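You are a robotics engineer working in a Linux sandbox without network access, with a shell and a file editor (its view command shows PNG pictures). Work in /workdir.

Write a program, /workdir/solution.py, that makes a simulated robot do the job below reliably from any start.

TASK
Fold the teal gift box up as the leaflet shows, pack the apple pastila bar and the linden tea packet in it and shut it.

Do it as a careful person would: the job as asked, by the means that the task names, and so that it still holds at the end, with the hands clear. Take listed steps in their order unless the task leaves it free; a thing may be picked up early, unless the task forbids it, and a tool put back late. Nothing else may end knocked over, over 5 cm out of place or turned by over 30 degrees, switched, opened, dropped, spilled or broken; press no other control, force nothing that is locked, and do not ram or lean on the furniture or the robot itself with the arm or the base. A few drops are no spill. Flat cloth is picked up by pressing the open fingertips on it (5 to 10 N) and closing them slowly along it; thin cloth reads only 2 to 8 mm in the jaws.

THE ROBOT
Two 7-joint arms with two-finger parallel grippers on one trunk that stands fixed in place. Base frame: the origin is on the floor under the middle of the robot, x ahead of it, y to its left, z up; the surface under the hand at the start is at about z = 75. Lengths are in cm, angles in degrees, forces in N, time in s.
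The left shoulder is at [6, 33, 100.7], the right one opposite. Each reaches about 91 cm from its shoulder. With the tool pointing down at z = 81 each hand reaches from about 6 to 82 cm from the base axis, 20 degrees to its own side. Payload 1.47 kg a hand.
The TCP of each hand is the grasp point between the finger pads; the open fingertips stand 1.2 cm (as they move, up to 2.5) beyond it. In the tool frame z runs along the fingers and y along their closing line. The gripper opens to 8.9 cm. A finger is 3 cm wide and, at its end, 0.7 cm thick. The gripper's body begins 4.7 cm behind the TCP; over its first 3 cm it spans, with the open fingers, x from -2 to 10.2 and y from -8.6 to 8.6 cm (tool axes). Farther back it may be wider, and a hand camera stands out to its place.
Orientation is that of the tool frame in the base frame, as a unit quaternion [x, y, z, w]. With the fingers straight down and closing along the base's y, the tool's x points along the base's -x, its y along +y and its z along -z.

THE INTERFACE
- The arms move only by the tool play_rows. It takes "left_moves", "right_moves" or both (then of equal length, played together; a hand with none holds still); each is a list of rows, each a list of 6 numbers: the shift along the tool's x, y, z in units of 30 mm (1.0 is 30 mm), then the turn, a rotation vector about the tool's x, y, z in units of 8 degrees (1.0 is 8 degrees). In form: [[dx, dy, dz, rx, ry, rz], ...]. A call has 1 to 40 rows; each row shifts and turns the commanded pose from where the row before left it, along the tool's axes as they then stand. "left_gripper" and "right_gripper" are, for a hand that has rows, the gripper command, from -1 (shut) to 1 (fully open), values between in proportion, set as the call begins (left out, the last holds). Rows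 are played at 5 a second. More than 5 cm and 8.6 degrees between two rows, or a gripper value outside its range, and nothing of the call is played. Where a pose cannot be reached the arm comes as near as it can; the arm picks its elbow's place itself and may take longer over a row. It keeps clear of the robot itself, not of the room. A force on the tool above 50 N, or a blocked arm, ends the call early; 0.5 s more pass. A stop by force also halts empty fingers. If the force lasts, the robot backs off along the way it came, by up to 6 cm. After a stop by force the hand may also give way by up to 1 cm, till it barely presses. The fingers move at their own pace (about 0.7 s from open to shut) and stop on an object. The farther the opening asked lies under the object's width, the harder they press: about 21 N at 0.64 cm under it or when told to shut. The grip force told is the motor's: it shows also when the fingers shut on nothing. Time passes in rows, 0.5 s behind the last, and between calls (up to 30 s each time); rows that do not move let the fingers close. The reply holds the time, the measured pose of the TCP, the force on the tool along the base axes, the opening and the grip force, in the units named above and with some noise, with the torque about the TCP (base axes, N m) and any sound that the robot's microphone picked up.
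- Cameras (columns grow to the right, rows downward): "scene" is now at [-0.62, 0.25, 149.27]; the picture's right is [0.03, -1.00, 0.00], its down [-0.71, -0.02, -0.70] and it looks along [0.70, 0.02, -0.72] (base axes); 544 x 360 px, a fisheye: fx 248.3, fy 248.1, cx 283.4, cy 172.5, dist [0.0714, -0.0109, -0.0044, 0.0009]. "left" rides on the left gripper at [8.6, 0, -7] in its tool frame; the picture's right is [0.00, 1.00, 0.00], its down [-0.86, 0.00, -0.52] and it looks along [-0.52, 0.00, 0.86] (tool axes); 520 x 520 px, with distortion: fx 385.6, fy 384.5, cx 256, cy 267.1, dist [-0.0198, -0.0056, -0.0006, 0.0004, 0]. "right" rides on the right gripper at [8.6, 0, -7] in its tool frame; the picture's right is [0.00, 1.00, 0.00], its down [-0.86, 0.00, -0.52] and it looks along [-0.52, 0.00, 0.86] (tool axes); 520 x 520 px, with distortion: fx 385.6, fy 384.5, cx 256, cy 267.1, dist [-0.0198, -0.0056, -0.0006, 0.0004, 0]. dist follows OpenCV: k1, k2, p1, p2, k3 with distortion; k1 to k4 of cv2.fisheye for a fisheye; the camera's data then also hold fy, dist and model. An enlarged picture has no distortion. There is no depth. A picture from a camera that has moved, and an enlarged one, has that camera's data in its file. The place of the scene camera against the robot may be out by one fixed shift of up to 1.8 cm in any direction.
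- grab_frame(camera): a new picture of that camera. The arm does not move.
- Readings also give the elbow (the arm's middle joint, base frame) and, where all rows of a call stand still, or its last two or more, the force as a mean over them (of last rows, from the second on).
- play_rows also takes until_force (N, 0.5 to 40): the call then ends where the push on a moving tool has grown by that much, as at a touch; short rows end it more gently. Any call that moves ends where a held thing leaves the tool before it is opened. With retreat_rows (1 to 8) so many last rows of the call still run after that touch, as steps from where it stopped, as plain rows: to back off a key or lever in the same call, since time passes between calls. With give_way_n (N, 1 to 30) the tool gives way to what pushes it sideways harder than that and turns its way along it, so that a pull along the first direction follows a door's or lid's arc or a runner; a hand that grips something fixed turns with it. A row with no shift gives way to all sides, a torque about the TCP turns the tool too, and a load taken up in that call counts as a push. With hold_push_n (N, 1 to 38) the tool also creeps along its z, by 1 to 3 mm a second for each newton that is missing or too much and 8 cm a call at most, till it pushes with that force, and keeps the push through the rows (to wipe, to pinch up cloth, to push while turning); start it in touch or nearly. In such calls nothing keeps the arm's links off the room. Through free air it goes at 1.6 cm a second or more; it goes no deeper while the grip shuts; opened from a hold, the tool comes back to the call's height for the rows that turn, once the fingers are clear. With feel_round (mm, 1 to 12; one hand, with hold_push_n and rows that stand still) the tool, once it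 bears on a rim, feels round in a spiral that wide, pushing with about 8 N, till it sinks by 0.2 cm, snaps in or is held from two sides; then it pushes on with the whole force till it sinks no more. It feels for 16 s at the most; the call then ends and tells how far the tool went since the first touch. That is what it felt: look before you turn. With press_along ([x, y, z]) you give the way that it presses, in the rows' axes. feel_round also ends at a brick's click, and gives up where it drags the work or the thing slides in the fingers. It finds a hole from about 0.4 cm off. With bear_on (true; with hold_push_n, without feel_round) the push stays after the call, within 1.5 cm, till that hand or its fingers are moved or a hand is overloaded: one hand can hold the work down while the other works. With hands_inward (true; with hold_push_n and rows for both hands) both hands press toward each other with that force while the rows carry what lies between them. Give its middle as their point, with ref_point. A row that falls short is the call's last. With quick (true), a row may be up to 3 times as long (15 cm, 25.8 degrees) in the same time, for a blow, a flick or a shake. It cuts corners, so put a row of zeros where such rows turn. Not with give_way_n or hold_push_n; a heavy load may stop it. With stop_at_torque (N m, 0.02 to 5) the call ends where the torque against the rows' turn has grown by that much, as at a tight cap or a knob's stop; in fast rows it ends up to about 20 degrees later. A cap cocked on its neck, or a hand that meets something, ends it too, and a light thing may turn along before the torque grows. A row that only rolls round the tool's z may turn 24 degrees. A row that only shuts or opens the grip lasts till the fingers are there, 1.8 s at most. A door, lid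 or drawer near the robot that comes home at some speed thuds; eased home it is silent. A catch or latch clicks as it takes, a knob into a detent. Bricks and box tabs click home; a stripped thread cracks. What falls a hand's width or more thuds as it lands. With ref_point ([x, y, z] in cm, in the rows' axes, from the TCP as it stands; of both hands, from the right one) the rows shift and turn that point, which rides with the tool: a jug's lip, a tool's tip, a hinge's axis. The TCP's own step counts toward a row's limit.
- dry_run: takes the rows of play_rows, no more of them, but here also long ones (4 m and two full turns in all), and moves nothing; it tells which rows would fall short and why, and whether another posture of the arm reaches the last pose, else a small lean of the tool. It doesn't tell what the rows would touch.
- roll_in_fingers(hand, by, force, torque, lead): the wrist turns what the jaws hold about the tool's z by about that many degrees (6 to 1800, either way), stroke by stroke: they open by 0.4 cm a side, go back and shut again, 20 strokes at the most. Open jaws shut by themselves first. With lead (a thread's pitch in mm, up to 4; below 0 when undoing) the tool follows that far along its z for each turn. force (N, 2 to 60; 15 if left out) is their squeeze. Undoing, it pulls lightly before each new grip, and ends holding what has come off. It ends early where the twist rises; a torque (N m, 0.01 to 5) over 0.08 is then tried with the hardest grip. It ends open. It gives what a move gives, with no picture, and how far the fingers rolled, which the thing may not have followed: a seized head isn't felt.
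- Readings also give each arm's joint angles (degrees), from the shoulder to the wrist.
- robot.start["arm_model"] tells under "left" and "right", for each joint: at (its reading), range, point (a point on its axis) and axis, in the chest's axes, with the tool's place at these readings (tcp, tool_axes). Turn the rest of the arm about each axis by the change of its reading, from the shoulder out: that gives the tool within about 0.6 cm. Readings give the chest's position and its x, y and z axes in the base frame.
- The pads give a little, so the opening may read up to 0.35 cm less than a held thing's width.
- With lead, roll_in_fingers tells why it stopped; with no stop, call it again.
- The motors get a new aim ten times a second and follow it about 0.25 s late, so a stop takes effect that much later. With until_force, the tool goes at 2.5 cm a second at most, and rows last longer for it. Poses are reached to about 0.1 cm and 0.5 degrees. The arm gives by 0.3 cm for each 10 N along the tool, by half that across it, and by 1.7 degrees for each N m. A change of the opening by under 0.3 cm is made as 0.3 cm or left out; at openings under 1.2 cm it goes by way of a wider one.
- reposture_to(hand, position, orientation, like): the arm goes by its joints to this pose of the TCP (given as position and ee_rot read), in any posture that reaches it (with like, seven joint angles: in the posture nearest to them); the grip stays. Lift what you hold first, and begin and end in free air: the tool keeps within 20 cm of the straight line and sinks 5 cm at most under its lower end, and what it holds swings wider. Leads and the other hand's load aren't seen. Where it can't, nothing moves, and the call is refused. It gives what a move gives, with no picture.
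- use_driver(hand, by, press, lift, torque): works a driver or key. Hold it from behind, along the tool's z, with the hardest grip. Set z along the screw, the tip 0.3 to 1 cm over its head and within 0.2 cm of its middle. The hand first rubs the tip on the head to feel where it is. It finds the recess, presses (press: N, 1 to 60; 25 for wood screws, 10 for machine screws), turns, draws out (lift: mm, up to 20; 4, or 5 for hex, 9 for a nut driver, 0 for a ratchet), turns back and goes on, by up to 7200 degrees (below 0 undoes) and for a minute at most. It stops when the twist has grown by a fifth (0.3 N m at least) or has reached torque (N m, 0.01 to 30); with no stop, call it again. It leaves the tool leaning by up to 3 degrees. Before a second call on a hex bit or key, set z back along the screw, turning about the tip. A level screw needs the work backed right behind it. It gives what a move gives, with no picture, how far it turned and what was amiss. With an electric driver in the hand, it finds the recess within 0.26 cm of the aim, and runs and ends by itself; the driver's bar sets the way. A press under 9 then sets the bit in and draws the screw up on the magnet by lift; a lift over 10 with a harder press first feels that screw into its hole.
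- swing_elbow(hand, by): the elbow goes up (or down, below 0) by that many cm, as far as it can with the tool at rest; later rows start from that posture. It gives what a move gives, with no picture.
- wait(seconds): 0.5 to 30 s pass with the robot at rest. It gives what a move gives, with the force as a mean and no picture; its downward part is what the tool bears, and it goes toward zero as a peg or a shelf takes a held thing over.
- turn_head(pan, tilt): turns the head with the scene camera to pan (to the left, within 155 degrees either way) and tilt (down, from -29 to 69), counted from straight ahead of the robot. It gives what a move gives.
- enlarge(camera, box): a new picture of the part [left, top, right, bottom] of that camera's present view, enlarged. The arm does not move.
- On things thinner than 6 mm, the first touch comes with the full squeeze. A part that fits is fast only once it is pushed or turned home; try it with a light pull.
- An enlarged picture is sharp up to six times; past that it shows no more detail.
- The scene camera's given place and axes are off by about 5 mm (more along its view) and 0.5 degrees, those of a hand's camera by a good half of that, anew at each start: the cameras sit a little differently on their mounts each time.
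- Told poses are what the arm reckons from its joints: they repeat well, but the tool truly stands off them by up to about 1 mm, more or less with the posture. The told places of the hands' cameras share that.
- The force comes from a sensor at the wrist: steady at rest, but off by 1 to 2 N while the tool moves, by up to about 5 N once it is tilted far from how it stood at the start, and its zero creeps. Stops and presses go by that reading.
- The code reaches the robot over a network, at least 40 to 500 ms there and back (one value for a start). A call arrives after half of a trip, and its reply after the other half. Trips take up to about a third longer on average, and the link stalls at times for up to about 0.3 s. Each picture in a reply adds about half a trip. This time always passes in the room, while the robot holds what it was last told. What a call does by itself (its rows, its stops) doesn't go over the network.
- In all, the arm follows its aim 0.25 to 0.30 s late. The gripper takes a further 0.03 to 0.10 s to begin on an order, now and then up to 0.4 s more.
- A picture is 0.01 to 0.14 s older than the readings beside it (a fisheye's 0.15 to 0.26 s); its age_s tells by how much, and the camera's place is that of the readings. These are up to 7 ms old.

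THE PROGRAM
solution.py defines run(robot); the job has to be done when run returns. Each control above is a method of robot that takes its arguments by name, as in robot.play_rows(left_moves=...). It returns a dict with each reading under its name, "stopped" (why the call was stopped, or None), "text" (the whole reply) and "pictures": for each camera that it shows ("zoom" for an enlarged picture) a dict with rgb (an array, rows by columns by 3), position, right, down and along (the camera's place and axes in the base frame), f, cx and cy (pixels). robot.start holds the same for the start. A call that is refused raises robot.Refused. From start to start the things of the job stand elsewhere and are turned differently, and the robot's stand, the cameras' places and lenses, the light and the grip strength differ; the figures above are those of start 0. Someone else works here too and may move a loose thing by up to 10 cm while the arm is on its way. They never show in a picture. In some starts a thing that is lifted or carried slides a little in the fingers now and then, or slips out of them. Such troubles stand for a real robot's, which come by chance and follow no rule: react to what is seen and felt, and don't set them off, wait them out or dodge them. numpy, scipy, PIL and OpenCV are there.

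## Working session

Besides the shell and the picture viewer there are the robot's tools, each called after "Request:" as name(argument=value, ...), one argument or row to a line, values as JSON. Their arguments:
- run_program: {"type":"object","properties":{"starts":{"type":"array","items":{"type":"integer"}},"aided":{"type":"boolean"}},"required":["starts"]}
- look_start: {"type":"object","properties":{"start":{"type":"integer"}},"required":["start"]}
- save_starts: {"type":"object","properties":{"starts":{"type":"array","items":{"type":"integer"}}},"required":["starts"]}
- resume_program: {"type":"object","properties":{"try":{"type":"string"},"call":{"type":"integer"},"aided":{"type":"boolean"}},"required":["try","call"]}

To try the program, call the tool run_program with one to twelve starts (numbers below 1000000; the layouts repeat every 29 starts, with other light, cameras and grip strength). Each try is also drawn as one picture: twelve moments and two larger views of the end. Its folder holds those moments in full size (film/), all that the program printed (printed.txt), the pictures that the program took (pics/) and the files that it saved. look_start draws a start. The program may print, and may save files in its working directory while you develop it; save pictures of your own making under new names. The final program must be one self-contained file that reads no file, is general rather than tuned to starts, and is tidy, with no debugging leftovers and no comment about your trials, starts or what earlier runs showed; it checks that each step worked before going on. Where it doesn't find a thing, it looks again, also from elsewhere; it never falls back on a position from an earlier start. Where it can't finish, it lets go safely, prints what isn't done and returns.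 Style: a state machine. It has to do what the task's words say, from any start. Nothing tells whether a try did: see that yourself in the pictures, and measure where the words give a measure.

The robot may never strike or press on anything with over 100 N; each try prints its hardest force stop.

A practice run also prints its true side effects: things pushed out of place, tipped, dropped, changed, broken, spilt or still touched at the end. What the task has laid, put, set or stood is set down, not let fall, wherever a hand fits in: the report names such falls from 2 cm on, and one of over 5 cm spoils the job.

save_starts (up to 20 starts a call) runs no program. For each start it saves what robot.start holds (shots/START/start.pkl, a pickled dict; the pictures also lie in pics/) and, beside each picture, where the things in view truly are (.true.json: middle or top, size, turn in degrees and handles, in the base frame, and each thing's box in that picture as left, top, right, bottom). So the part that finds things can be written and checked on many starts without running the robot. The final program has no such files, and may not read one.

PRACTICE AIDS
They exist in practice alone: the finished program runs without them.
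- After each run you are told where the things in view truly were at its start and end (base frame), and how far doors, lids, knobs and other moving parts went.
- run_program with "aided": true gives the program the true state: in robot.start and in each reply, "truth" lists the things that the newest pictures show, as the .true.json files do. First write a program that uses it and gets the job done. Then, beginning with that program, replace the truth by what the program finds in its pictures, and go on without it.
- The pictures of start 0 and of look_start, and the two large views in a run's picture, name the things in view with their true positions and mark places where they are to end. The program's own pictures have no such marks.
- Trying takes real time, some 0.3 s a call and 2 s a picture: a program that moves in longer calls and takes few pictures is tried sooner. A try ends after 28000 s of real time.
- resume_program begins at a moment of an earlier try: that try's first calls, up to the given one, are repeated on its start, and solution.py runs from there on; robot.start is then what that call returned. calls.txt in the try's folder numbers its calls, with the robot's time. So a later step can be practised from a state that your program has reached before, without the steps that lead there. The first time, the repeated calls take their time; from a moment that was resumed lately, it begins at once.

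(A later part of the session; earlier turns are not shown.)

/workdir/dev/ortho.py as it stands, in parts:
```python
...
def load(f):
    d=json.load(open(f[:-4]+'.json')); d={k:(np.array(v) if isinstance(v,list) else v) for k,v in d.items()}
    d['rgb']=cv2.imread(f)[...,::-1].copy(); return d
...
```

```bash
cd /workdir; cat dev/lib.py; cat solution.py; ls runs | tail -30
```

```text
import numpy as np
from scipy.spatial.transform import Rotation as Rot
np.set_printoptions(precision=2,suppress=True,linewidth=200)
def unit(v):
    v=np.asarray(v,float); return v/np.linalg.norm(v)
def rz(a): return Rot.from_euler('z',a,degrees=True).as_matrix()
def ry(a): return Rot.from_euler('y',a,degrees=True).as_matrix()
def rx(a): return Rot.from_euler('x',a,degrees=True).as_matrix()
def frame(z,x):
    z=unit(z); x=np.asarray(x,float); x=unit(x-z*(x@z)); return np.c_[x,np.cross(z,x),z]
DOWN=frame([0,0,-1],[-1,0,0])
from kin import Chain
import pickle
class Bot:
    def __init__(s,robot):
        st=robot.start if 'arm_model' in robot.start else pickle.load(open('/workdir/shots/5/start.pkl','rb'))
        s.ch={h:Chain(st,h) for h in('left','right')}
        s.r=robot; s.last=robot.start; s.cmd={}; s.truth={}
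        s.note(robot.start)
        for h in('left','right'): s.cmd[h]=s.pose(h)
    def note(s,r):
        if 'left_position' in r: s.last=r
        for t in r.get('truth') or []: s.truth[t['name'].replace('teal gift box ','')]=t
        s.seen=[t['name'].replace('teal gift box ','') for t in r.get('truth') or []]
        return r
    def pose(s,h):
        return np.array(s.last[h+'_position'],float),Rot.from_quat(s.last[h+'_ee_rot']).as_matrix()
    def force(s,h): return np.array(s.last[h+'_ft_force'])
    def rows(s,h,way,n):
        p,R=s.cmd[h]; out=[]
        for (q,Q),k in zip(way,n):
            p0,R0=p,R; rv=Rot.from_matrix(R0.T@Q).as_rotvec()
            for i in range(1,k+1):
                pn=p0+(np.asarray(q)-p0)*i/k; Rn=R0@Rot.from_rotvec(rv*i/k).as_matrix()
                out.append([float(v) for v in np.r_[R.T@(pn-p)/3,np.degrees(Rot.from_matrix(R.T@Rn).as_rotvec())/8]]); p,R=pn,Rn
        return out
    def go(s,left=None,right=None,step=3.,turn=7.,lg=None,rg=None,still=0,**kw):
        W={h:(w if isinstance(w,list) else [w]) for h,w in(('left',left),('right',right)) if w is not None}
        m=max(len(w) for w in W.values()); n=[1]*m
        for h,w in W.items():
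            while len(w)<m: w.append(w[-1])
            p,R=s.cmd[h]
            for i,(q,Q) in enumerate(w):
                n[i]=max(n[i],int(np.ceil(np.linalg.norm(np.asarray(q)-p)/step-1e-6)),int(np.ceil(np.degrees(Rot.from_matrix(R.T@Q).magnitude())/turn-1e-6))); p,R=np.asarray(q),Q
        rows={h:s.rows(h,w,n)+[[0.]*6]*still for h,w in W.items()}
        N=sum(n)+still
        for i in range(0,N,40):
            a={h+'_moves':v[i:i+40] for h,v in rows.items()}
            if lg is not None: a['left_gripper']=lg
            if rg is not None: a['right_gripper']=rg
            r=s.note(s.r.play_rows(**a,**kw))
            if r['stopped']: break
        for h,w in W.items():
            p,R=s.pose(h)
            e=np.linalg.norm(p-w[-1][0])
            if r['stopped'] or e>1.0 or 'hold_push_n' in kw or 'give_way_n' in kw:
                print('  !',h,'err',p-w[-1][0],[x[:150] for x in s.extra(r)] if not 'by as much as was asked' in str(r['stopped']) else 'touch'); s.cmd[h]=(p,R)
                if not r['stopped'] and e>1 and 'hold_push_n' not in kw and 'give_way_n' not in kw: s.show('SHORT'); print(s.q(h)); raise RuntimeError('short')
            else: s.cmd[h]=(np.asarray(w[-1][0],float),w[-1][1])
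        for k in r:
            if 'sound' in k or 'heard' in k: print('  sound',r[k])
        return r
    def press(s,h,f,d=(0,0,-1),n=12):
        d=unit(d)
        for i in range(n):
            have=-s.force(h)@d
            if abs(have-f)<max(.7,.2*f): break
            p,R=s.cmd[h]; s.go(**{h:(p+d*np.clip((f-have)*.03+(.05 if have<.7 else 0),-.25,.25),R)},still=1)
    def rebase(s,*hs):
        for h in hs: s.cmd[h]=s.pose(h)
    def q(s,h): return np.array(s.last[h+'_joint angles'],float)
    def route(s,h,p,R):
        p0,R0=s.cmd[h]; p=np.asarray(p,float); best=None
        ax=np.cross(R0[:,2],R[:,2]); ang=np.arctan2(np.linalg.norm(ax),R0[:,2]@R[:,2]); sw=ax/(np.linalg.norm(ax)+1e-12)*ang
        M=(Rot.from_rotvec(sw).as_matrix()@R0).T@R; tw=np.degrees(np.arctan2(M[1,0],M[0,0]))
        for t in (tw,tw-360*np.sign(tw)):
            n=max(1,int(np.ceil(max(abs(t)/7,np.degrees(ang)/7,np.hypot(t,np.degrees(ang))/7.5,np.linalg.norm(p-p0)/4))))
            way=[(p0+(p-p0)*i/n,Rot.from_rotvec(sw*i/n).as_matrix()@R0@rz(t*i/n)) for i in range(1,n+1)]
            q=s.q(h); cost=abs(t)*.01
            for w in way:
                q,e=s.ch[h].ik(*w,q); cost+=e*10+max(0,abs(q[6])-165)
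            if best is None or cost<best[0]: best=(cost,way)
        return best[1]
    def reach(s,left=None,right=None,**kw):
        W={h:s.route(h,*w) for h,w in(('left',left),('right',right)) if w is not None}
        return s.go(**W,step=4.5,turn=8.2,**kw)
    def extra(s,r):
        return [l for l in r['text'].split('\n') if not l.startswith(('clock','left_','right_','chest','head','left joints allow','right joints allow'))]
    def post(s,h,p,R,like=None):
        kw={} if like is None else {'like':[float(v) for v in like]}
        r=s.note(s.r.reposture_to(hand=h,position=[float(v) for v in p],orientation=[float(v) for v in Rot.from_matrix(R).as_quat()],**kw))
        s.cmd[h]=(np.asarray(p,float),R); print('post',h,s.pose(h)[0]-p,r[h+'_joint angles'],s.extra(r)); return r
    def grip(s,h,w,n=1):
        return s.go(**{h:s.cmd[h],h[0]+'g':w/8.9*2-1},still=n-1)
    def show(s,tag=''):
        print(tag,'t',s.last['clock'],*[f"| {h[0]} {s.pose(h)[0]} F {s.force(h)} w {s.last[h+'_gripper_width']} g {s.last[h+'_grasp_force']}" for h in('left','right')])
    def loc(s,h):
        c,B=s.box(); p,R=s.pose(h); w=s.last[h+'_gripper_width']
        return B.T@(p+R[:,2]*tip(w)-c)
    def st(s,tag='',hands=('left','right')):
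        b=s.truth['teal gift box']; c,B=s.box()
        sh=lambda n:''.join(x[0] for x in n.split()).upper() if ' ' in n else n
        print(tag,*[f"{h[0]}{s.loc(h).round(2)} F{(B.T@s.force(h)).round(1)} w{s.last[h+'_gripper_width']}" for h in hands],'box',b['centre'],int(b['yaw']),b['tilt'],' '.join(f"{sh(n)}={t['now']:.0f}" for n,t in s.truth.items() if 'now' in t and n in s.seen and abs(t['now'])>0.5))
    def box(s):
        b=s.truth['teal gift box']; c=np.array(b['centre'][:2]); yaw=b['yaw']
        L={'front wall':(0,-5.4),'back wall':(0,5.4),'right outer wall':(8.83,0),'left outer wall':(-8.83,0)}
        A=[(0,0)]; P=[c]
        for n,l in L.items():
            if n in s.seen: A.append(l); P.append(s.truth[n]['pivot'][:2])
        if len(A)>2:
            A=np.array(A,float); P=np.array(P); a=A-A.mean(0); p=P-P.mean(0)
            y2=np.degrees(np.arctan2((a[:,0]*p[:,1]-a[:,1]*p[:,0]).sum(),(a*p).sum())); yaw+=np.clip((y2-yaw+180)%360-180,-.5,.5)
            c=P.mean(0)-rz(yaw)[:2,:2]@A.mean(0)
        return np.array([*c,75.0]),rz(yaw)
    def angles(s):
        b=s.truth['teal gift box']
        print('   box',b['centre'],b['yaw'],b['tilt'],{n:t['now'] for n,t in s.truth.items() if 'now' in t and n in s.seen and abs(t['now'])>0.5})
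    def pic(s,c): return s.note(s.r.grab_frame(camera=c))['pictures'][c]
    def zoom(s,c,box): return s.note(s.r.enlarge(camera=c,box=[int(v) for v in box]))['pictures']['zoom']
def tip(w): return 1.2-4.204+np.sqrt(5.5**2-(3.5465-(8.89-w)/2)**2)
def at(point,R,local): return (np.asarray(point,float)-R@np.asarray(local,float),R)
import sys,os
sys.path.insert(0,'/workdir/dev')
from lib import *
def run(robot):
    b=Bot(robot); b.pic('scene'); c,B=b.box(); W=lambda *p:c+B@np.array(p,float)
    FR=[0,-4.445,1.2]
    RR=lambda a:B@ry(a)@frame([0,0,-1],[0,-1,0]); RL=lambda a:B@ry(-a)@frame([0,0,-1],[0,1,0])
    P={h:B.T@(b.cmd[h][0]+b.cmd[h][1]@FR-c) for h in('left','right')}; print(P)
    def mv(dx,dz,a,**k): b.go(left=at(W(*(P['left']+[dx,0,dz])),RL(a),FR),right=at(W(*(P['right']+[-dx,0,dz])),RR(a),FR),**k)
    def st(t):
        g=lambda h:(B.T@np.array(b.last.get(h+'_mean force',b.last[h+'_ft_force'])))[[0,2]].round(1)
        print(t,g('left'),g('right'),b.truth['teal gift box']['centre'][2],*[b.truth.get(s+n,{}).get('now') for s in('left','right') for n in(' outer wall',' wall top',' inner wall')])
    for dx,dz in ((.4,.6),(.9,1.3),(1.5,2),(2.2,2.7),(3,3.4),(4,4),(5,4.5),(6,5),(7,5.3),(6,5),(5,4.5),(4,4),(3,3.4),(2,2.5),(0,2)):
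        mv(dx,dz,10,step=.2,still=3); st((dx,dz))
    b.note(robot.wait(seconds=10)); st('rel')
    b.zoom('scene',[270,150,430,270])
002_start1
003_start0
004_start5
005_start5
006_start5
007_start5
008_start5
009_start5
010_start5
011_start5
012_start5
013_start5
014_start5
015_start5
016_start5
017_start5
018_start5
019_start5
020_start5
```

View /workdir/start0/pics/000_scene.png

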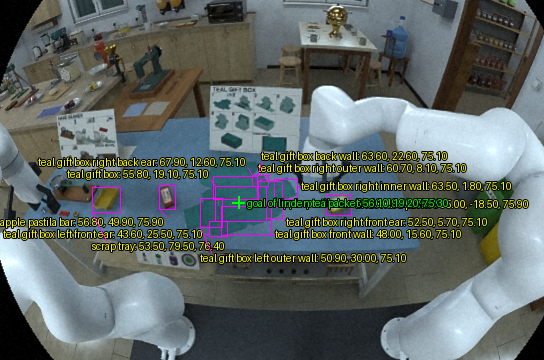

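```bash
cd /workdir; ls pics | head -50; ls runs/020_start5 runs/020_start5/pics; cat runs/020_start5/calls.txt | tail -50; dev/p 40 200
```

```text
all.png
leaf.png
m.png
runs/020_start5:
calls.txt
film
film.png
pics
printed.txt
solution.py

runs/020_start5/pics:
031_scene.json
031_scene.png
054_zoom.json
054_zoom.png
1 9.1 s play_rows
2 11.6 s play_rows
3 13.7 s play_rows
4 15.1 s play_rows
5 16.2 s play_rows
6 17.2 s play_rows
7 18.3 s play_rows
8 19.3 s play_rows
9 20.4 s play_rows
10 21.4 s play_rows
11 22.5 s play_rows
12 22.6 s grab_frame
13 24.7 s play_rows
14 26.0 s play_rows
15 27.2 s play_rows
16 28.5 s play_rows
17 29.7 s play_rows
18 31.0 s play_rows
19 33.0 s play_rows
20 35.1 s play_rows
21 37.2 s play_rows
22 39.2 s play_rows
23 41.3 s play_rows
24 41.4 s grab_frame
25 43.5 s play_rows
26 45.8 s play_rows
27 48.1 s play_rows
28 50.3 s play_rows
29 52.8 s play_rows
30 55.2 s play_rows
31 57.7 s play_rows
32 60.2 s play_rows
33 62.6 s play_rows
34 65.1 s play_rows
35 67.5 s play_rows
36 70.0 s play_rows
37 72.5 s play_rows
38 75.2 s play_rows
39 78.6 s play_rows
40 89.2 s wait
41 89.3 s enlarge
/workdir/runs/020_start5/
{'left': array([-20.94,  -0.03,   4.33]), 'right': array([20.94, -0.08,  4.44])}
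(0.4, 0.6) [-4.   1.3] [3.6 1. ] 75.1 9.2 13.2 12.7 10.1 13.2 12.6
(0.9, 1.3) [-3.5  1.2] [3.2 1.2] 75.1 10.3 16.5 14.6 11.0 16.6 14.5
(1.5, 2) [-0.1  0.1] [-0.2  0.1] 75.2 0.1 1.9 -1.5 -0.0 2.2 -1.5
(2.2, 2.7) [-0.1  0.3] [-0.1 -0. ] 75.2 0.1 1.9 -1.5 -0.0 2.2 -1.5
(3, 3.4) [-0.4  0.2] [-0.1  0. ] 75.2 0.1 1.9 -1.5 -0.0 2.2 -1.5
(4, 4) [0. 0.] [-0.1  0. ] 75.2 0.1 1.9 -1.5 -0.0 2.2 -1.5
(5, 4.5) [-0.2  0.1] [-0.2  0.2] 75.2 0.1 1.9 -1.5 -0.0 2.2 -1.5
(6, 5) [0.1 0.4] [0.  0.1] 75.2 0.1 1.9 -1.5 -0.0 2.2 -1.5
(7, 5.3) [0.1 0.3] [-0.   0.2] 75.2 0.1 1.9 -1.5 -0.0 2.2 -1.5
(6, 5) [0.4 0.3] [-0.  0.] 75.2 0.1 1.9 -1.5 -0.0 2.2 -1.5
(5, 4.5) [0.2 0.1] [-0.2  0.1] 75.2 0.1 1.9 -1.5 -0.0 2.2 -1.5
(4, 4) [0.1 0.3] [0.  0.2] 75.2 0.1 1.9 -1.5 -0.0 2.2 -1.5
(3, 3.4) [0.1 0.2] [-0.2  0.1] 75.2 0.1 1.9 -1.5 -0.0 2.2 -1.5
(2, 2.5) [-0.2  0.4] [-0.2  0.1] 75.2 0.1 1.9 -1.5 -0.0 2.2 -1.5
(0, 2) [0.1 0.2] [-0.1  0.2] 75.2 0.1 1.9 -1.5 -0.0 2.2 -1.5
rel [0.3 0.2] [-0.1  0.2] 75.2 0.1 1.9 -1.5 -0.0 2.2 -1.5
41 89.3 s enlarge
```

View /workdir/pics/leaf.png

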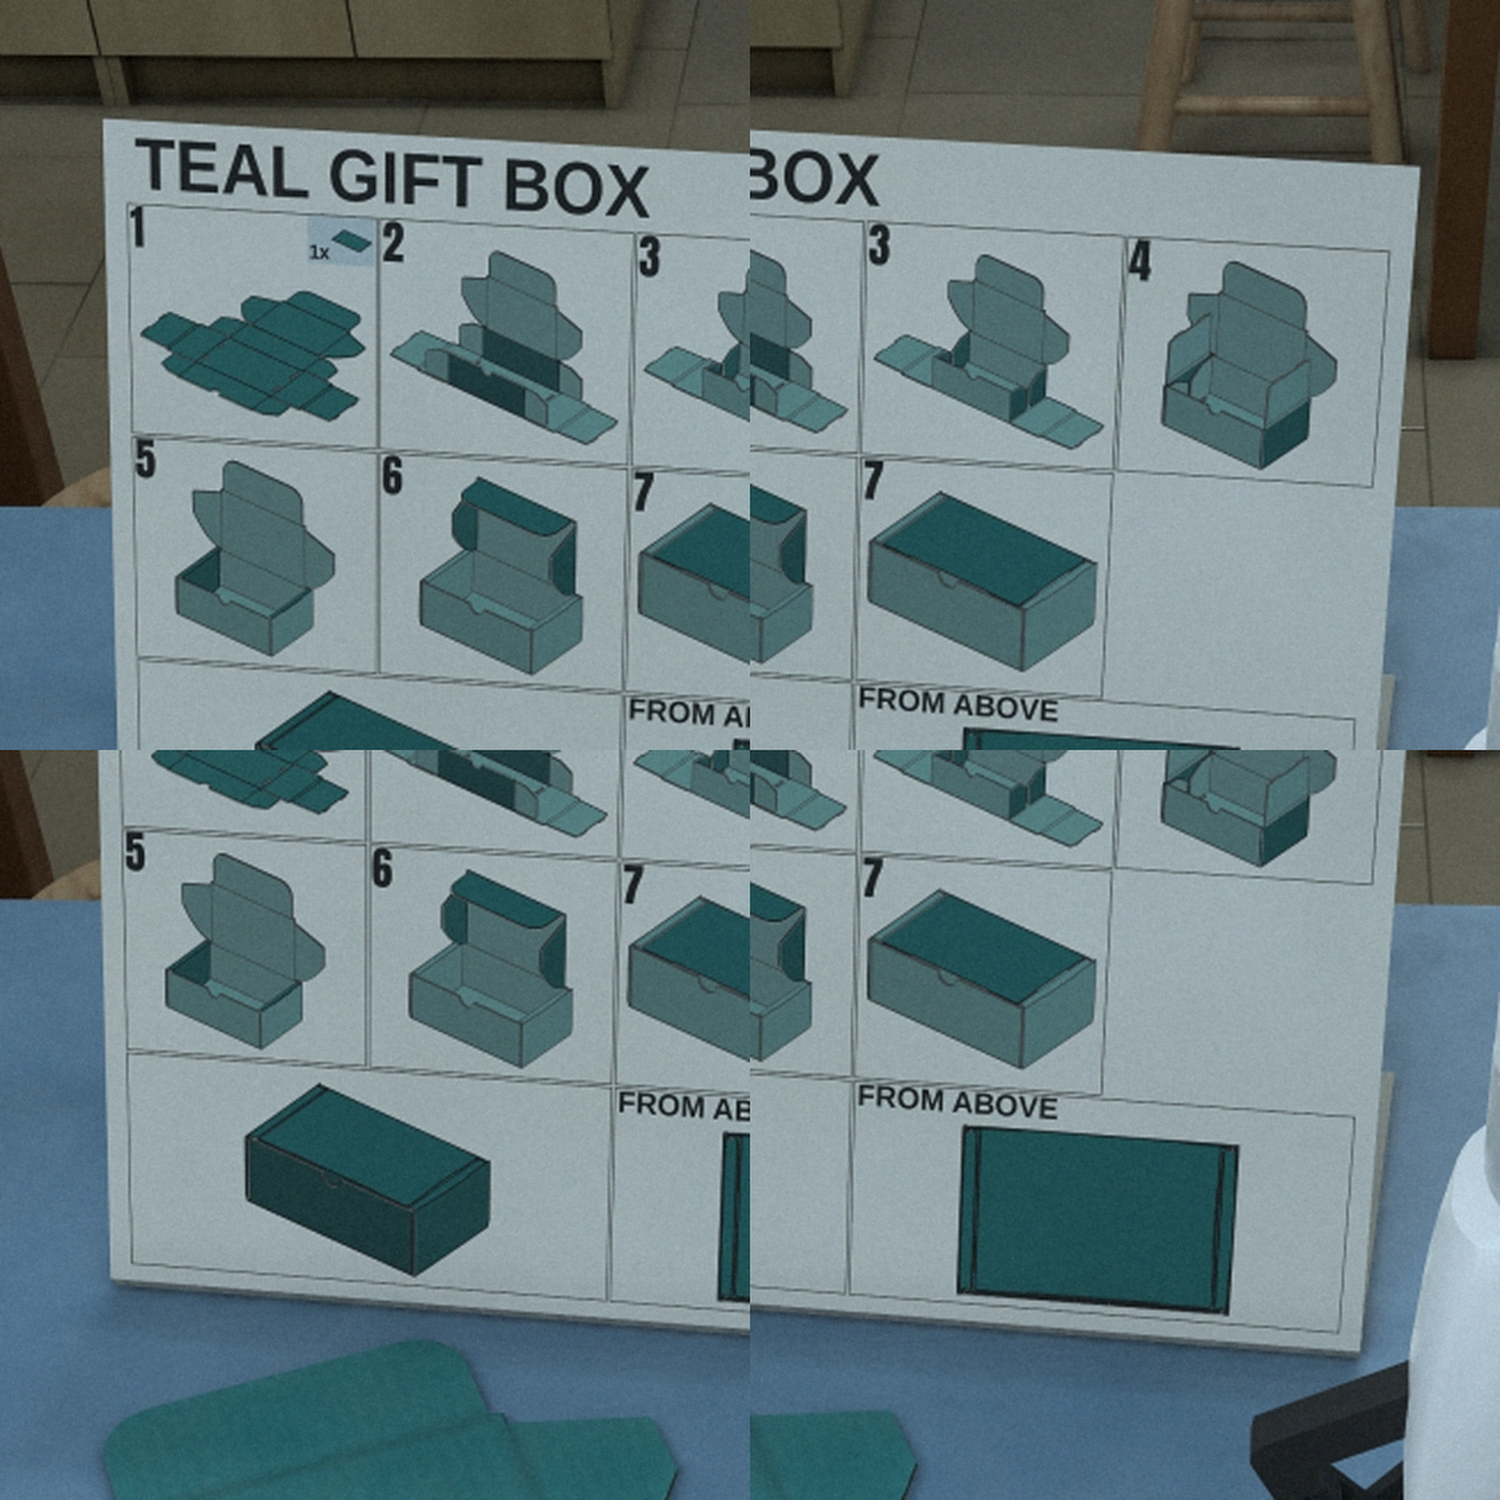

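View /workdir/pics/all.png

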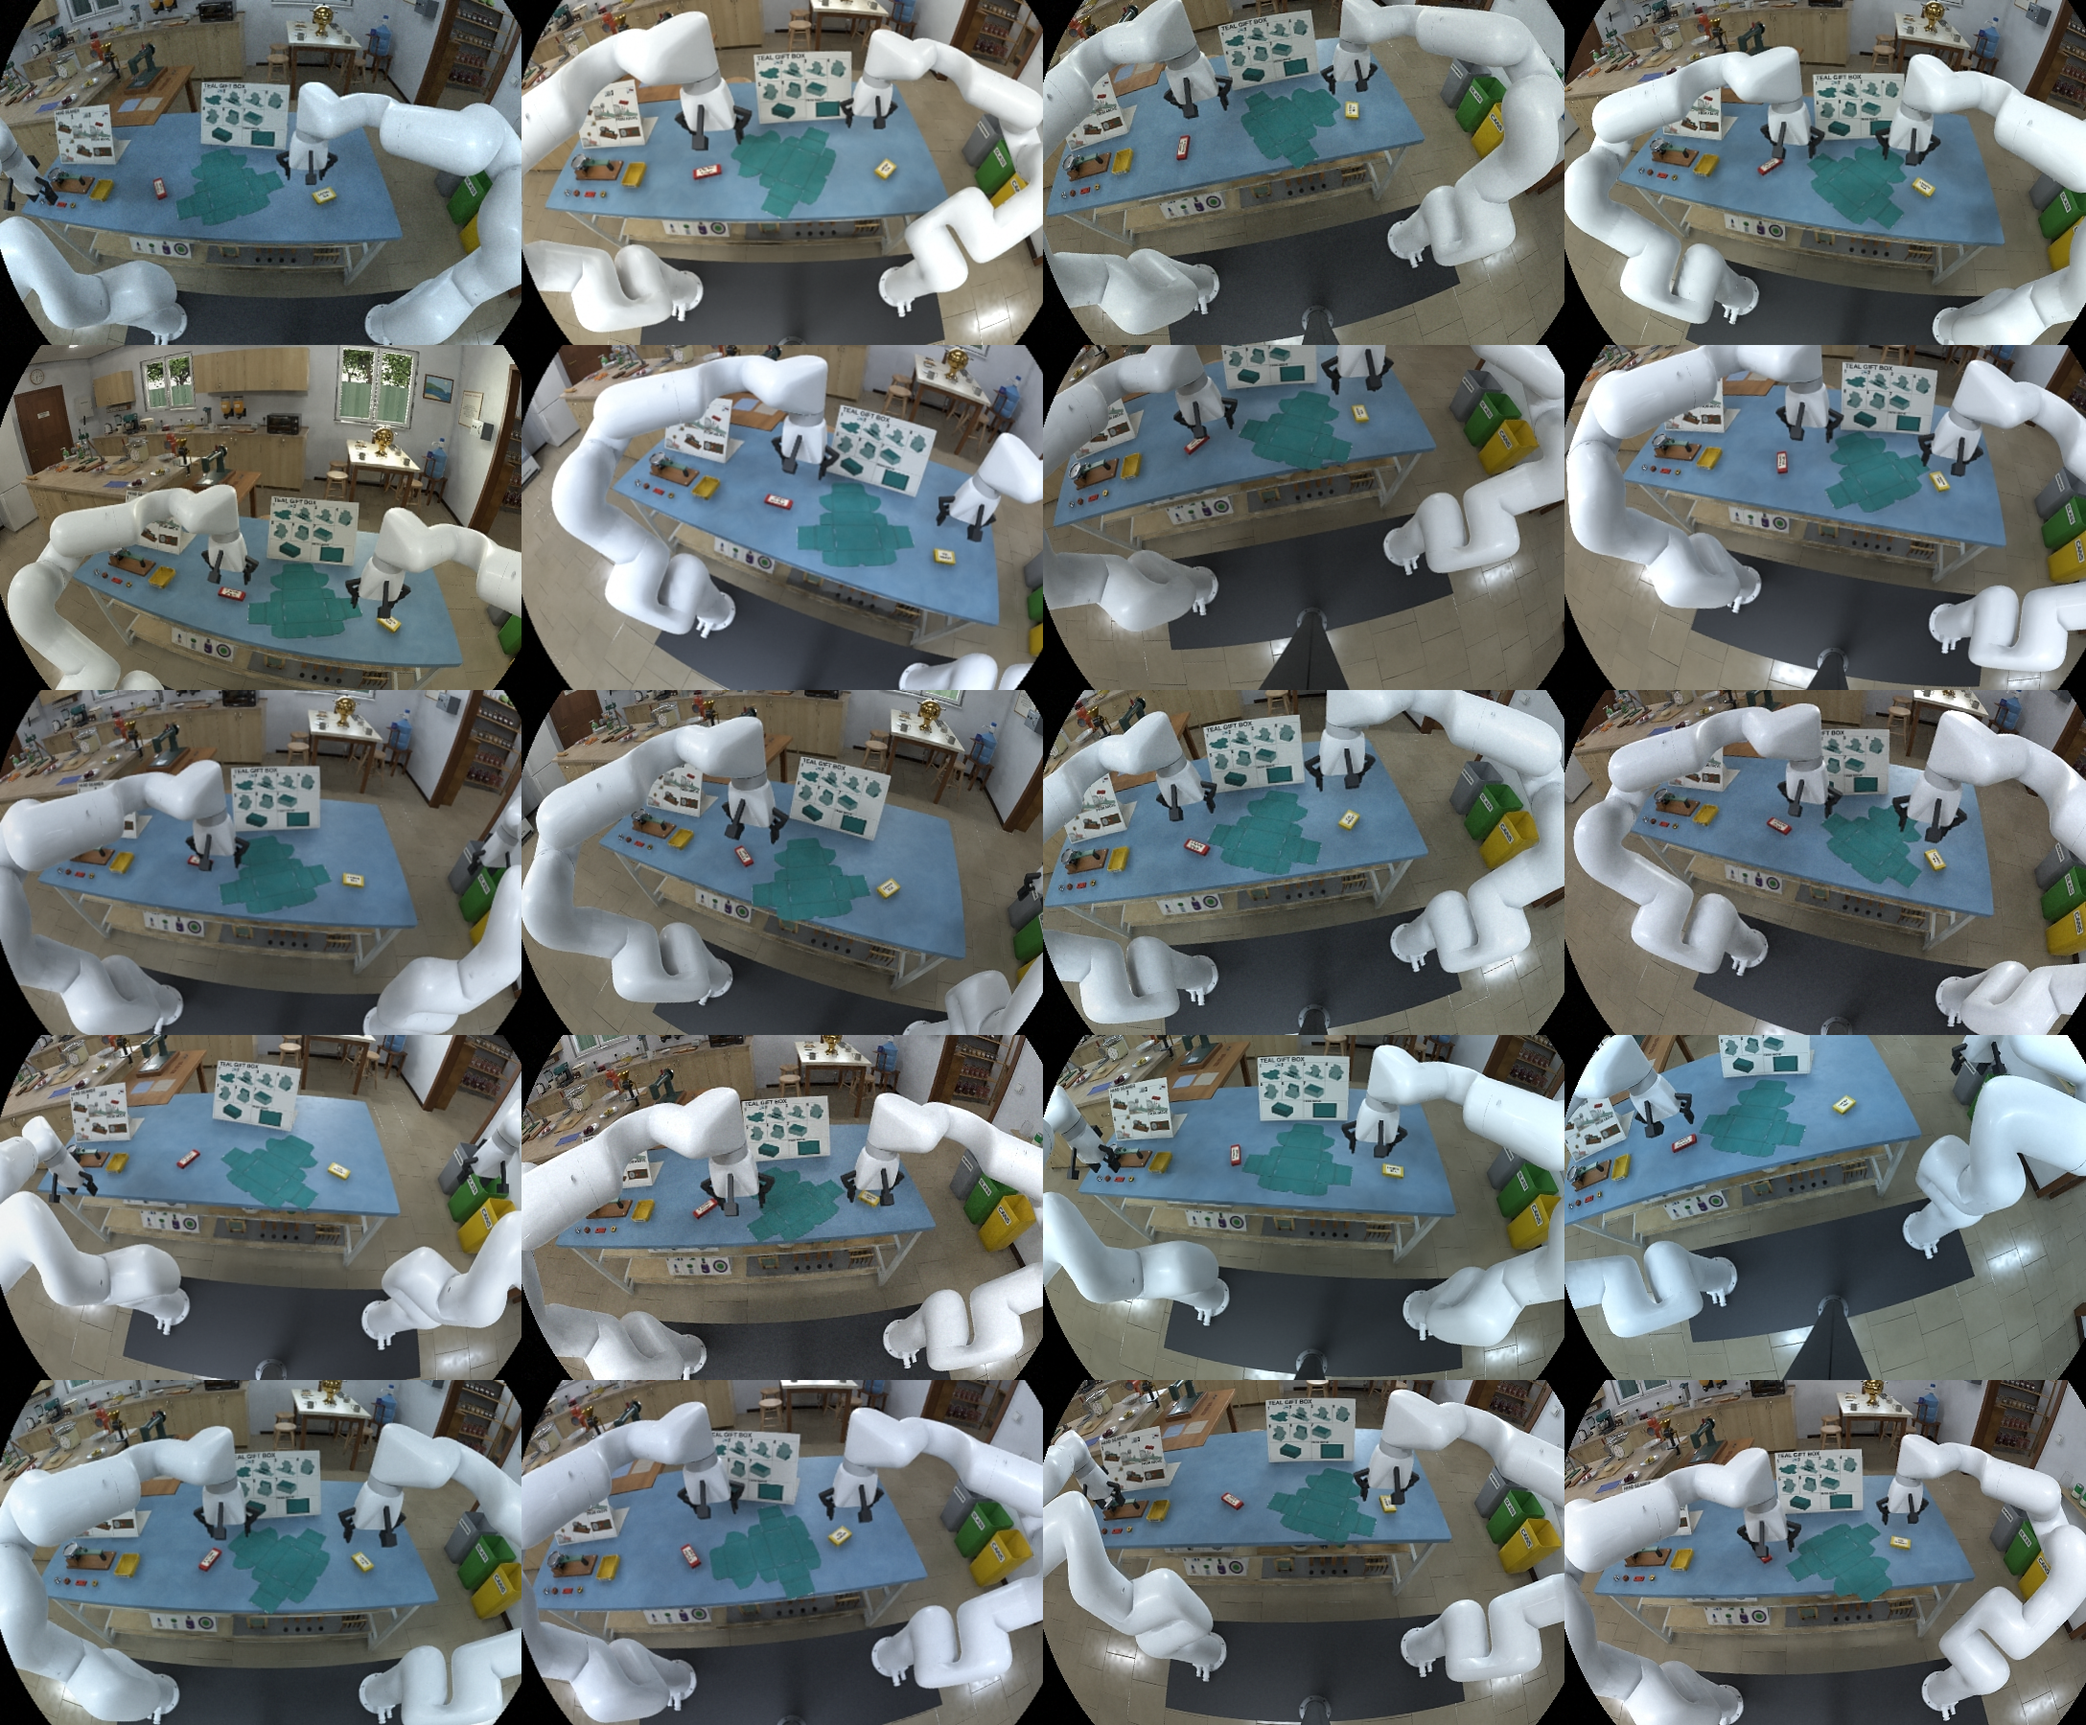

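```bash
cd /workdir; python3 - <<'E'
import json,glob,pickle
for s in range(20):
    st=pickle.load(open(f'shots/{s}/start.pkl','rb'))
    T={}
    for f in glob.glob(f'shots/{s}/pics/*.true.json'):
        d=json.load(open(f))
        for t in (d if isinstance(d,list) else d.get('things',[])): T[t['name']]=t
    b=T.get('teal gift box')
    print(s,b['centre'],b['yaw'],[ (n[:12],t['centre'][:2],t.get('yaw')) for n,t in T.items() if not n.startswith('teal')][:6])
print(json.dumps(b)); print(json.dumps(T['teal gift box lid']) if 'teal gift box lid' in T else '')
E
ls shots/5 shots/5/pics
```

```text
0 [55.8, 19.1, 75.1] -66.0 [('apple pastil', [56.8, 49.9], -148.0), ('linden tea p', [55.0, -18.5], -65.0), ('scrap tray', [53.5, 79.5], -90.0)]
1 [52.2, -4.0, 75.1] -26.0 [('apple pastil', [49.9, 31.5], 104.0), ('linden tea p', [49.6, -37.7], -48.0)]
2 [60.7, -0.2, 75.1] -158.0 [('apple pastil', [58.5, 39.1], -4.0), ('linden tea p', [60.8, -31.4], -19.0)]
3 [54.1, 4.0, 75.1] -125.0 [('apple pastil', [58.9, 39.7], 145.0), ('linden tea p', [57.8, -24.5], -124.0)]
4 [58.7, 4.4, 75.1] -74.0 [('apple pastil', [59.5, 35.0], 89.0), ('linden tea p', [57.8, -28.2], -129.0)]
5 [49.0, -1.4, 75.1] -69.0 [('apple pastil', [53.2, 32.0], -88.0), ('linden tea p', [51.8, -35.9], 99.0)]
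6 [54.3, -5.9, 75.1] -119.0 [('apple pastil', [61.7, 33.0], -53.0), ('linden tea p', [61.9, -34.6], -3.0)]
7 [56.1, -5.5, 75.1] -53.0 [('apple pastil', [56.4, 34.9], -159.0), ('linden tea p', [59.4, -29.3], -152.0)]
8 [56.5, 3.2, 75.1] -69.0 [('apple pastil', [63.7, 36.5], -100.0), ('linden tea p', [60.3, -27.6], -97.0)]
9 [47.7, 13.8, 75.1] -65.0 [('apple pastil', [54.3, 45.5], -127.0), ('linden tea p', [57.2, -14.4], -39.0)]
10 [51.2, 9.8, 75.1] -113.0 [('apple pastil', [53.2, 35.8], 60.0), ('linden tea p', [55.6, -24.9], 138.0)]
11 [54.6, 3.7, 75.1] -119.0 [('apple pastil', [55.4, 41.7], 71.0), ('linden tea p', [54.3, -22.6], -148.0)]
12 [60.7, 7.2, 75.1] -123.0 [('apple pastil', [67.4, 42.7], 148.0), ('linden tea p', [64.8, -23.1], 59.0), ('scrap tray', [63.5, 79.5], -90.0)]
13 [61.0, -5.5, 75.1] -58.0 [('apple pastil', [63.1, 34.0], 134.0), ('linden tea p', [63.0, -35.9], -132.0)]
14 [58.0, 11.0, 75.1] -96.0 [('apple pastil', [63.8, 38.0], -162.0), ('linden tea p', [59.1, -27.7], -98.0), ('scrap tray', [58.5, 74.5], -90.0)]
15 [59.2, 17.2, 75.1] -115.0 [('apple pastil', [60.2, 45.5], -80.0), ('linden tea p', [60.5, -21.2], -54.0)]
16 [55.1, -9.2, 75.1] -34.0 [('apple pastil', [57.6, 23.3], 153.0), ('linden tea p', [55.4, -37.7], -153.0)]
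17 [52.0, -4.1, 75.1] 12.0 [('apple pastil', [50.9, 31.6], -148.0), ('linden tea p', [53.2, -26.8], 124.0)]
18 [59.5, -3.9, 75.1] -111.0 [('apple pastil', [66.9, 33.7], -128.0), ('linden tea p', [63.4, -32.1], 4.0), ('scrap tray', [63.5, 69.5], -90.0)]
19 [66.4, -5.1, 75.1] 122.0 [('apple pastil', [65.7, 26.4], 37.0), ('linden tea p', [67.0, -33.4], 69.0)]
{"name": "teal gift box", "centre": [66.4, -5.1, 75.1], "size": [17.6, 10.8, 0.3], "yaw": 122.0, "tilt": 0, "foot_top_z": [75.0, 75.3], "box": [12, 275, 186, 376]}
{"name": "teal gift box lid", "centre": [52.1, -14.2, 75.1], "moves": "turns", "axis": [-0.54, 0.84, 0.0], "pivot": [56.6, -11.4, 75.1], "now": -0.0, "shut_open": [90.0, 0.0], "box": [-17, 146, 70, 297]}
shots/5:
pics
start.pkl

shots/5/pics:
000_left.json
000_left.png
000_left.true.json
000_right.json
000_right.png
000_right.true.json
000_scene.json
000_scene.png
000_scene.true.json
```

```bash
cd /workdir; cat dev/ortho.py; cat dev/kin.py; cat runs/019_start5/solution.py
```

```text
import json,numpy as np,cv2
def load(f):
    d=json.load(open(f[:-4]+'.json')); d={k:(np.array(v) if isinstance(v,list) else v) for k,v in d.items()}
    d['rgb']=cv2.imread(f)[...,::-1].copy(); return d
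def project(c,P):
    d=np.asarray(P,float)-c['position']; x,y,z=d@c['right'],d@c['down'],d@c['along']
    k=c.get('dist')
    if c.get('model')=='fisheye':
        r=np.hypot(x,y)+1e-9; t=np.arctan2(r,z); s=t*(1+k[0]*t**2+k[1]*t**4+k[2]*t**6+k[3]*t**8)/r; u,v=x*s,y*s
    else:
        z=np.maximum(z,1e-3); u,v=x/z,y/z
        if k is not None:
            r2=np.minimum(u*u+v*v,2); s=1+k[0]*r2+k[1]*r2**2+k[4]*r2**3
            u,v=u*s+2*k[2]*u*v+k[3]*(r2+2*u*u),v*s+k[2]*(r2+2*v*v)+2*k[3]*u*v
    return np.stack([c['cx']+c['f']*u,c['cy']+c.get('fy',c['f'])*v],-1)
def ortho(c,o,ex,ey,xr,yr,res):
    xs=np.arange(xr[0],xr[1],1/res); ys=np.arange(yr[1],yr[0],-1/res)
    P=o+xs[None,:,None]*ex+ys[:,None,None]*ey
    uv=project(c,P).astype(np.float32)
    return cv2.remap(c['rgb'],uv[...,0],uv[...,1],cv2.INTER_CUBIC)
def grid(im,xr,yr,res,step=1):
    im=im.copy(); ov=im.copy()
    for x in np.arange(np.ceil(xr[0]),xr[1],step):
        u=int(round((x-xr[0])*res)); cv2.line(ov,(u,0),(u,im.shape[0]),(255,255,0) if x%5==0 else (255,128,128),1)
    for y in np.arange(np.ceil(yr[0]),yr[1],step):
        v=int(round((yr[1]-y)*res)); cv2.line(ov,(0,v),(im.shape[1],v),(255,255,0) if y%5==0 else (255,128,128),1)
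    im=cv2.addWeighted(im,.7,ov,.3,0)
    for x in np.arange(np.ceil(xr[0]/5)*5,xr[1],5): cv2.putText(im,str(int(x)),(int((x-xr[0])*res)+2,12),0,.45,(255,255,0),1)
    for y in np.arange(np.ceil(yr[0]/5)*5,yr[1],5): cv2.putText(im,str(int(y)),(2,int((yr[1]-y)*res)-2),0,.45,(255,255,0),1)
    return im
import numpy as np
from scipy.spatial.transform import Rotation as Rot
def skew(a): return np.array([[0,-a[2],a[1]],[a[2],0,-a[0]],[-a[1],a[0],0]])
class Chain:
    def __init__(s,start,h):
        m=start['arm_model'][h]; A=np.array(start['chest axes']).T; o=np.array(start['chest position'])
        s.at=np.array(m['at']); s.rng=np.array(m['range']); s.pt=np.array(m['point'])@A.T+o
        s.ax=np.array(m['axis'])@A.T; s.ax/=np.linalg.norm(s.ax,axis=1)[:,None]
        s.tcp=A@np.array(m['tcp'])+o; s.R=Rot.from_matrix(A@np.array(m['tool_axes']).T).as_matrix()
        s.K=[skew(a) for a in s.ax]; s.K2=[k@k for k in s.K]
    def fk(s,q):
        R=np.eye(3); t=np.zeros(3); P=np.zeros((7,3)); X=np.zeros((7,3)); d=np.radians(q-s.at)
        for i in range(7):
            P[i]=R@s.pt[i]+t; X[i]=R@s.ax[i]
            Q=np.eye(3)+np.sin(d[i])*s.K[i]+(1-np.cos(d[i]))*s.K2[i]
            t=t+R@(s.pt[i]-Q@s.pt[i]); R=R@Q
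        return R@s.tcp+t,R@s.R,P,X
    def ik(s,p,R,q0,n=60,pull=0.):
        q=np.array(q0,float)
        for _ in range(n):
            t,Q,P,X=s.fk(q)
            e=np.r_[p-t,20*Rot.from_matrix(R@Q.T).as_rotvec()]
            if np.abs(e).max()<0.01: break
            J=np.r_[np.cross(X,t-P).T,20*X.T]
            dq=np.degrees(J.T@np.linalg.solve(J@J.T+2*np.eye(6),e))
            dq*=min(1,15/np.abs(dq).max())
            q=np.clip(q+dq,s.rng[:,0]+3,s.rng[:,1]-3)
        return q,np.abs(e).max()
import sys,os
sys.path.insert(0,'/workdir/dev')
from lib import *
def run(robot):
    b=Bot(robot); c,B=b.box(); W=lambda *p:c+B@np.array(p,float)
    FR=[0,-4.445,1.2]; FL=[0,-4.445,1.2]
    RR=lambda a:B@ry(a)@frame([0,0,-1],[0,-1,0]); RL=lambda a:B@ry(-a)@frame([0,0,-1],[0,1,0])
    print(B.T@RR(0)@FR,B.T@RL(0)@FL)
    def mv(x,z,a,**k): b.go(left=at(W(-x,0,z+dz[0]),RL(a),FL),right=at(W(x,0,z+dz[1]),RR(a),FR),**k)
    def st(t):
        g=lambda h:(B.T@np.array(b.last.get(h+'_mean force',b.last[h+'_ft_force'])))[[0,2]].round(1)
        print(t,g('left'),g('right'),b.truth['teal gift box']['centre'][2],b.truth['teal gift box']['tilt'],[[b.truth.get(s+n,{}).get('now') for n in(' outer wall',' wall top',' inner wall')] for s in('left','right')])
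    dz=[0,0]
    b.reach(left=at(W(-23,0,10),RL(5),FL),right=at(W(23,0,10),RR(5),FR),lg=1,rg=1)
    mv(23,1,5,step=2,still=2); b.rebase('left','right')
    mv(23,.15,5,step=.3); b.press('left',1.5); b.press('right',1.5); b.pic('scene'); st('down')
    dz=[(b.cmd[h][0]+b.cmd[h][1]@FR)[2]-75 for h in('left','right')]; print(dz)
    x=22.1
    while True:
        mv(x,0,5,step=.2,still=2); st(x)
        if (B.T@b.force('right'))[0]>5 or x<21.5: break
        x-=.1
    L=x-8.83
    for a in (4,8,12,16,20,30,40,50,60,70):
        t=np.radians(a); mv(8.83+L*np.cos(t),L*np.sin(t),5+a*.3,step=.3,still=3); st(a)
        L-=np.clip((5-(B.T@b.force('right'))[0])*.015,-.1,.1)
    b.zoom('scene',[270,150,430,270])
    mv(24,L*np.sin(t),25,step=1,still=3); st('rel'); b.note(robot.wait(seconds=10)); st('rel')
```

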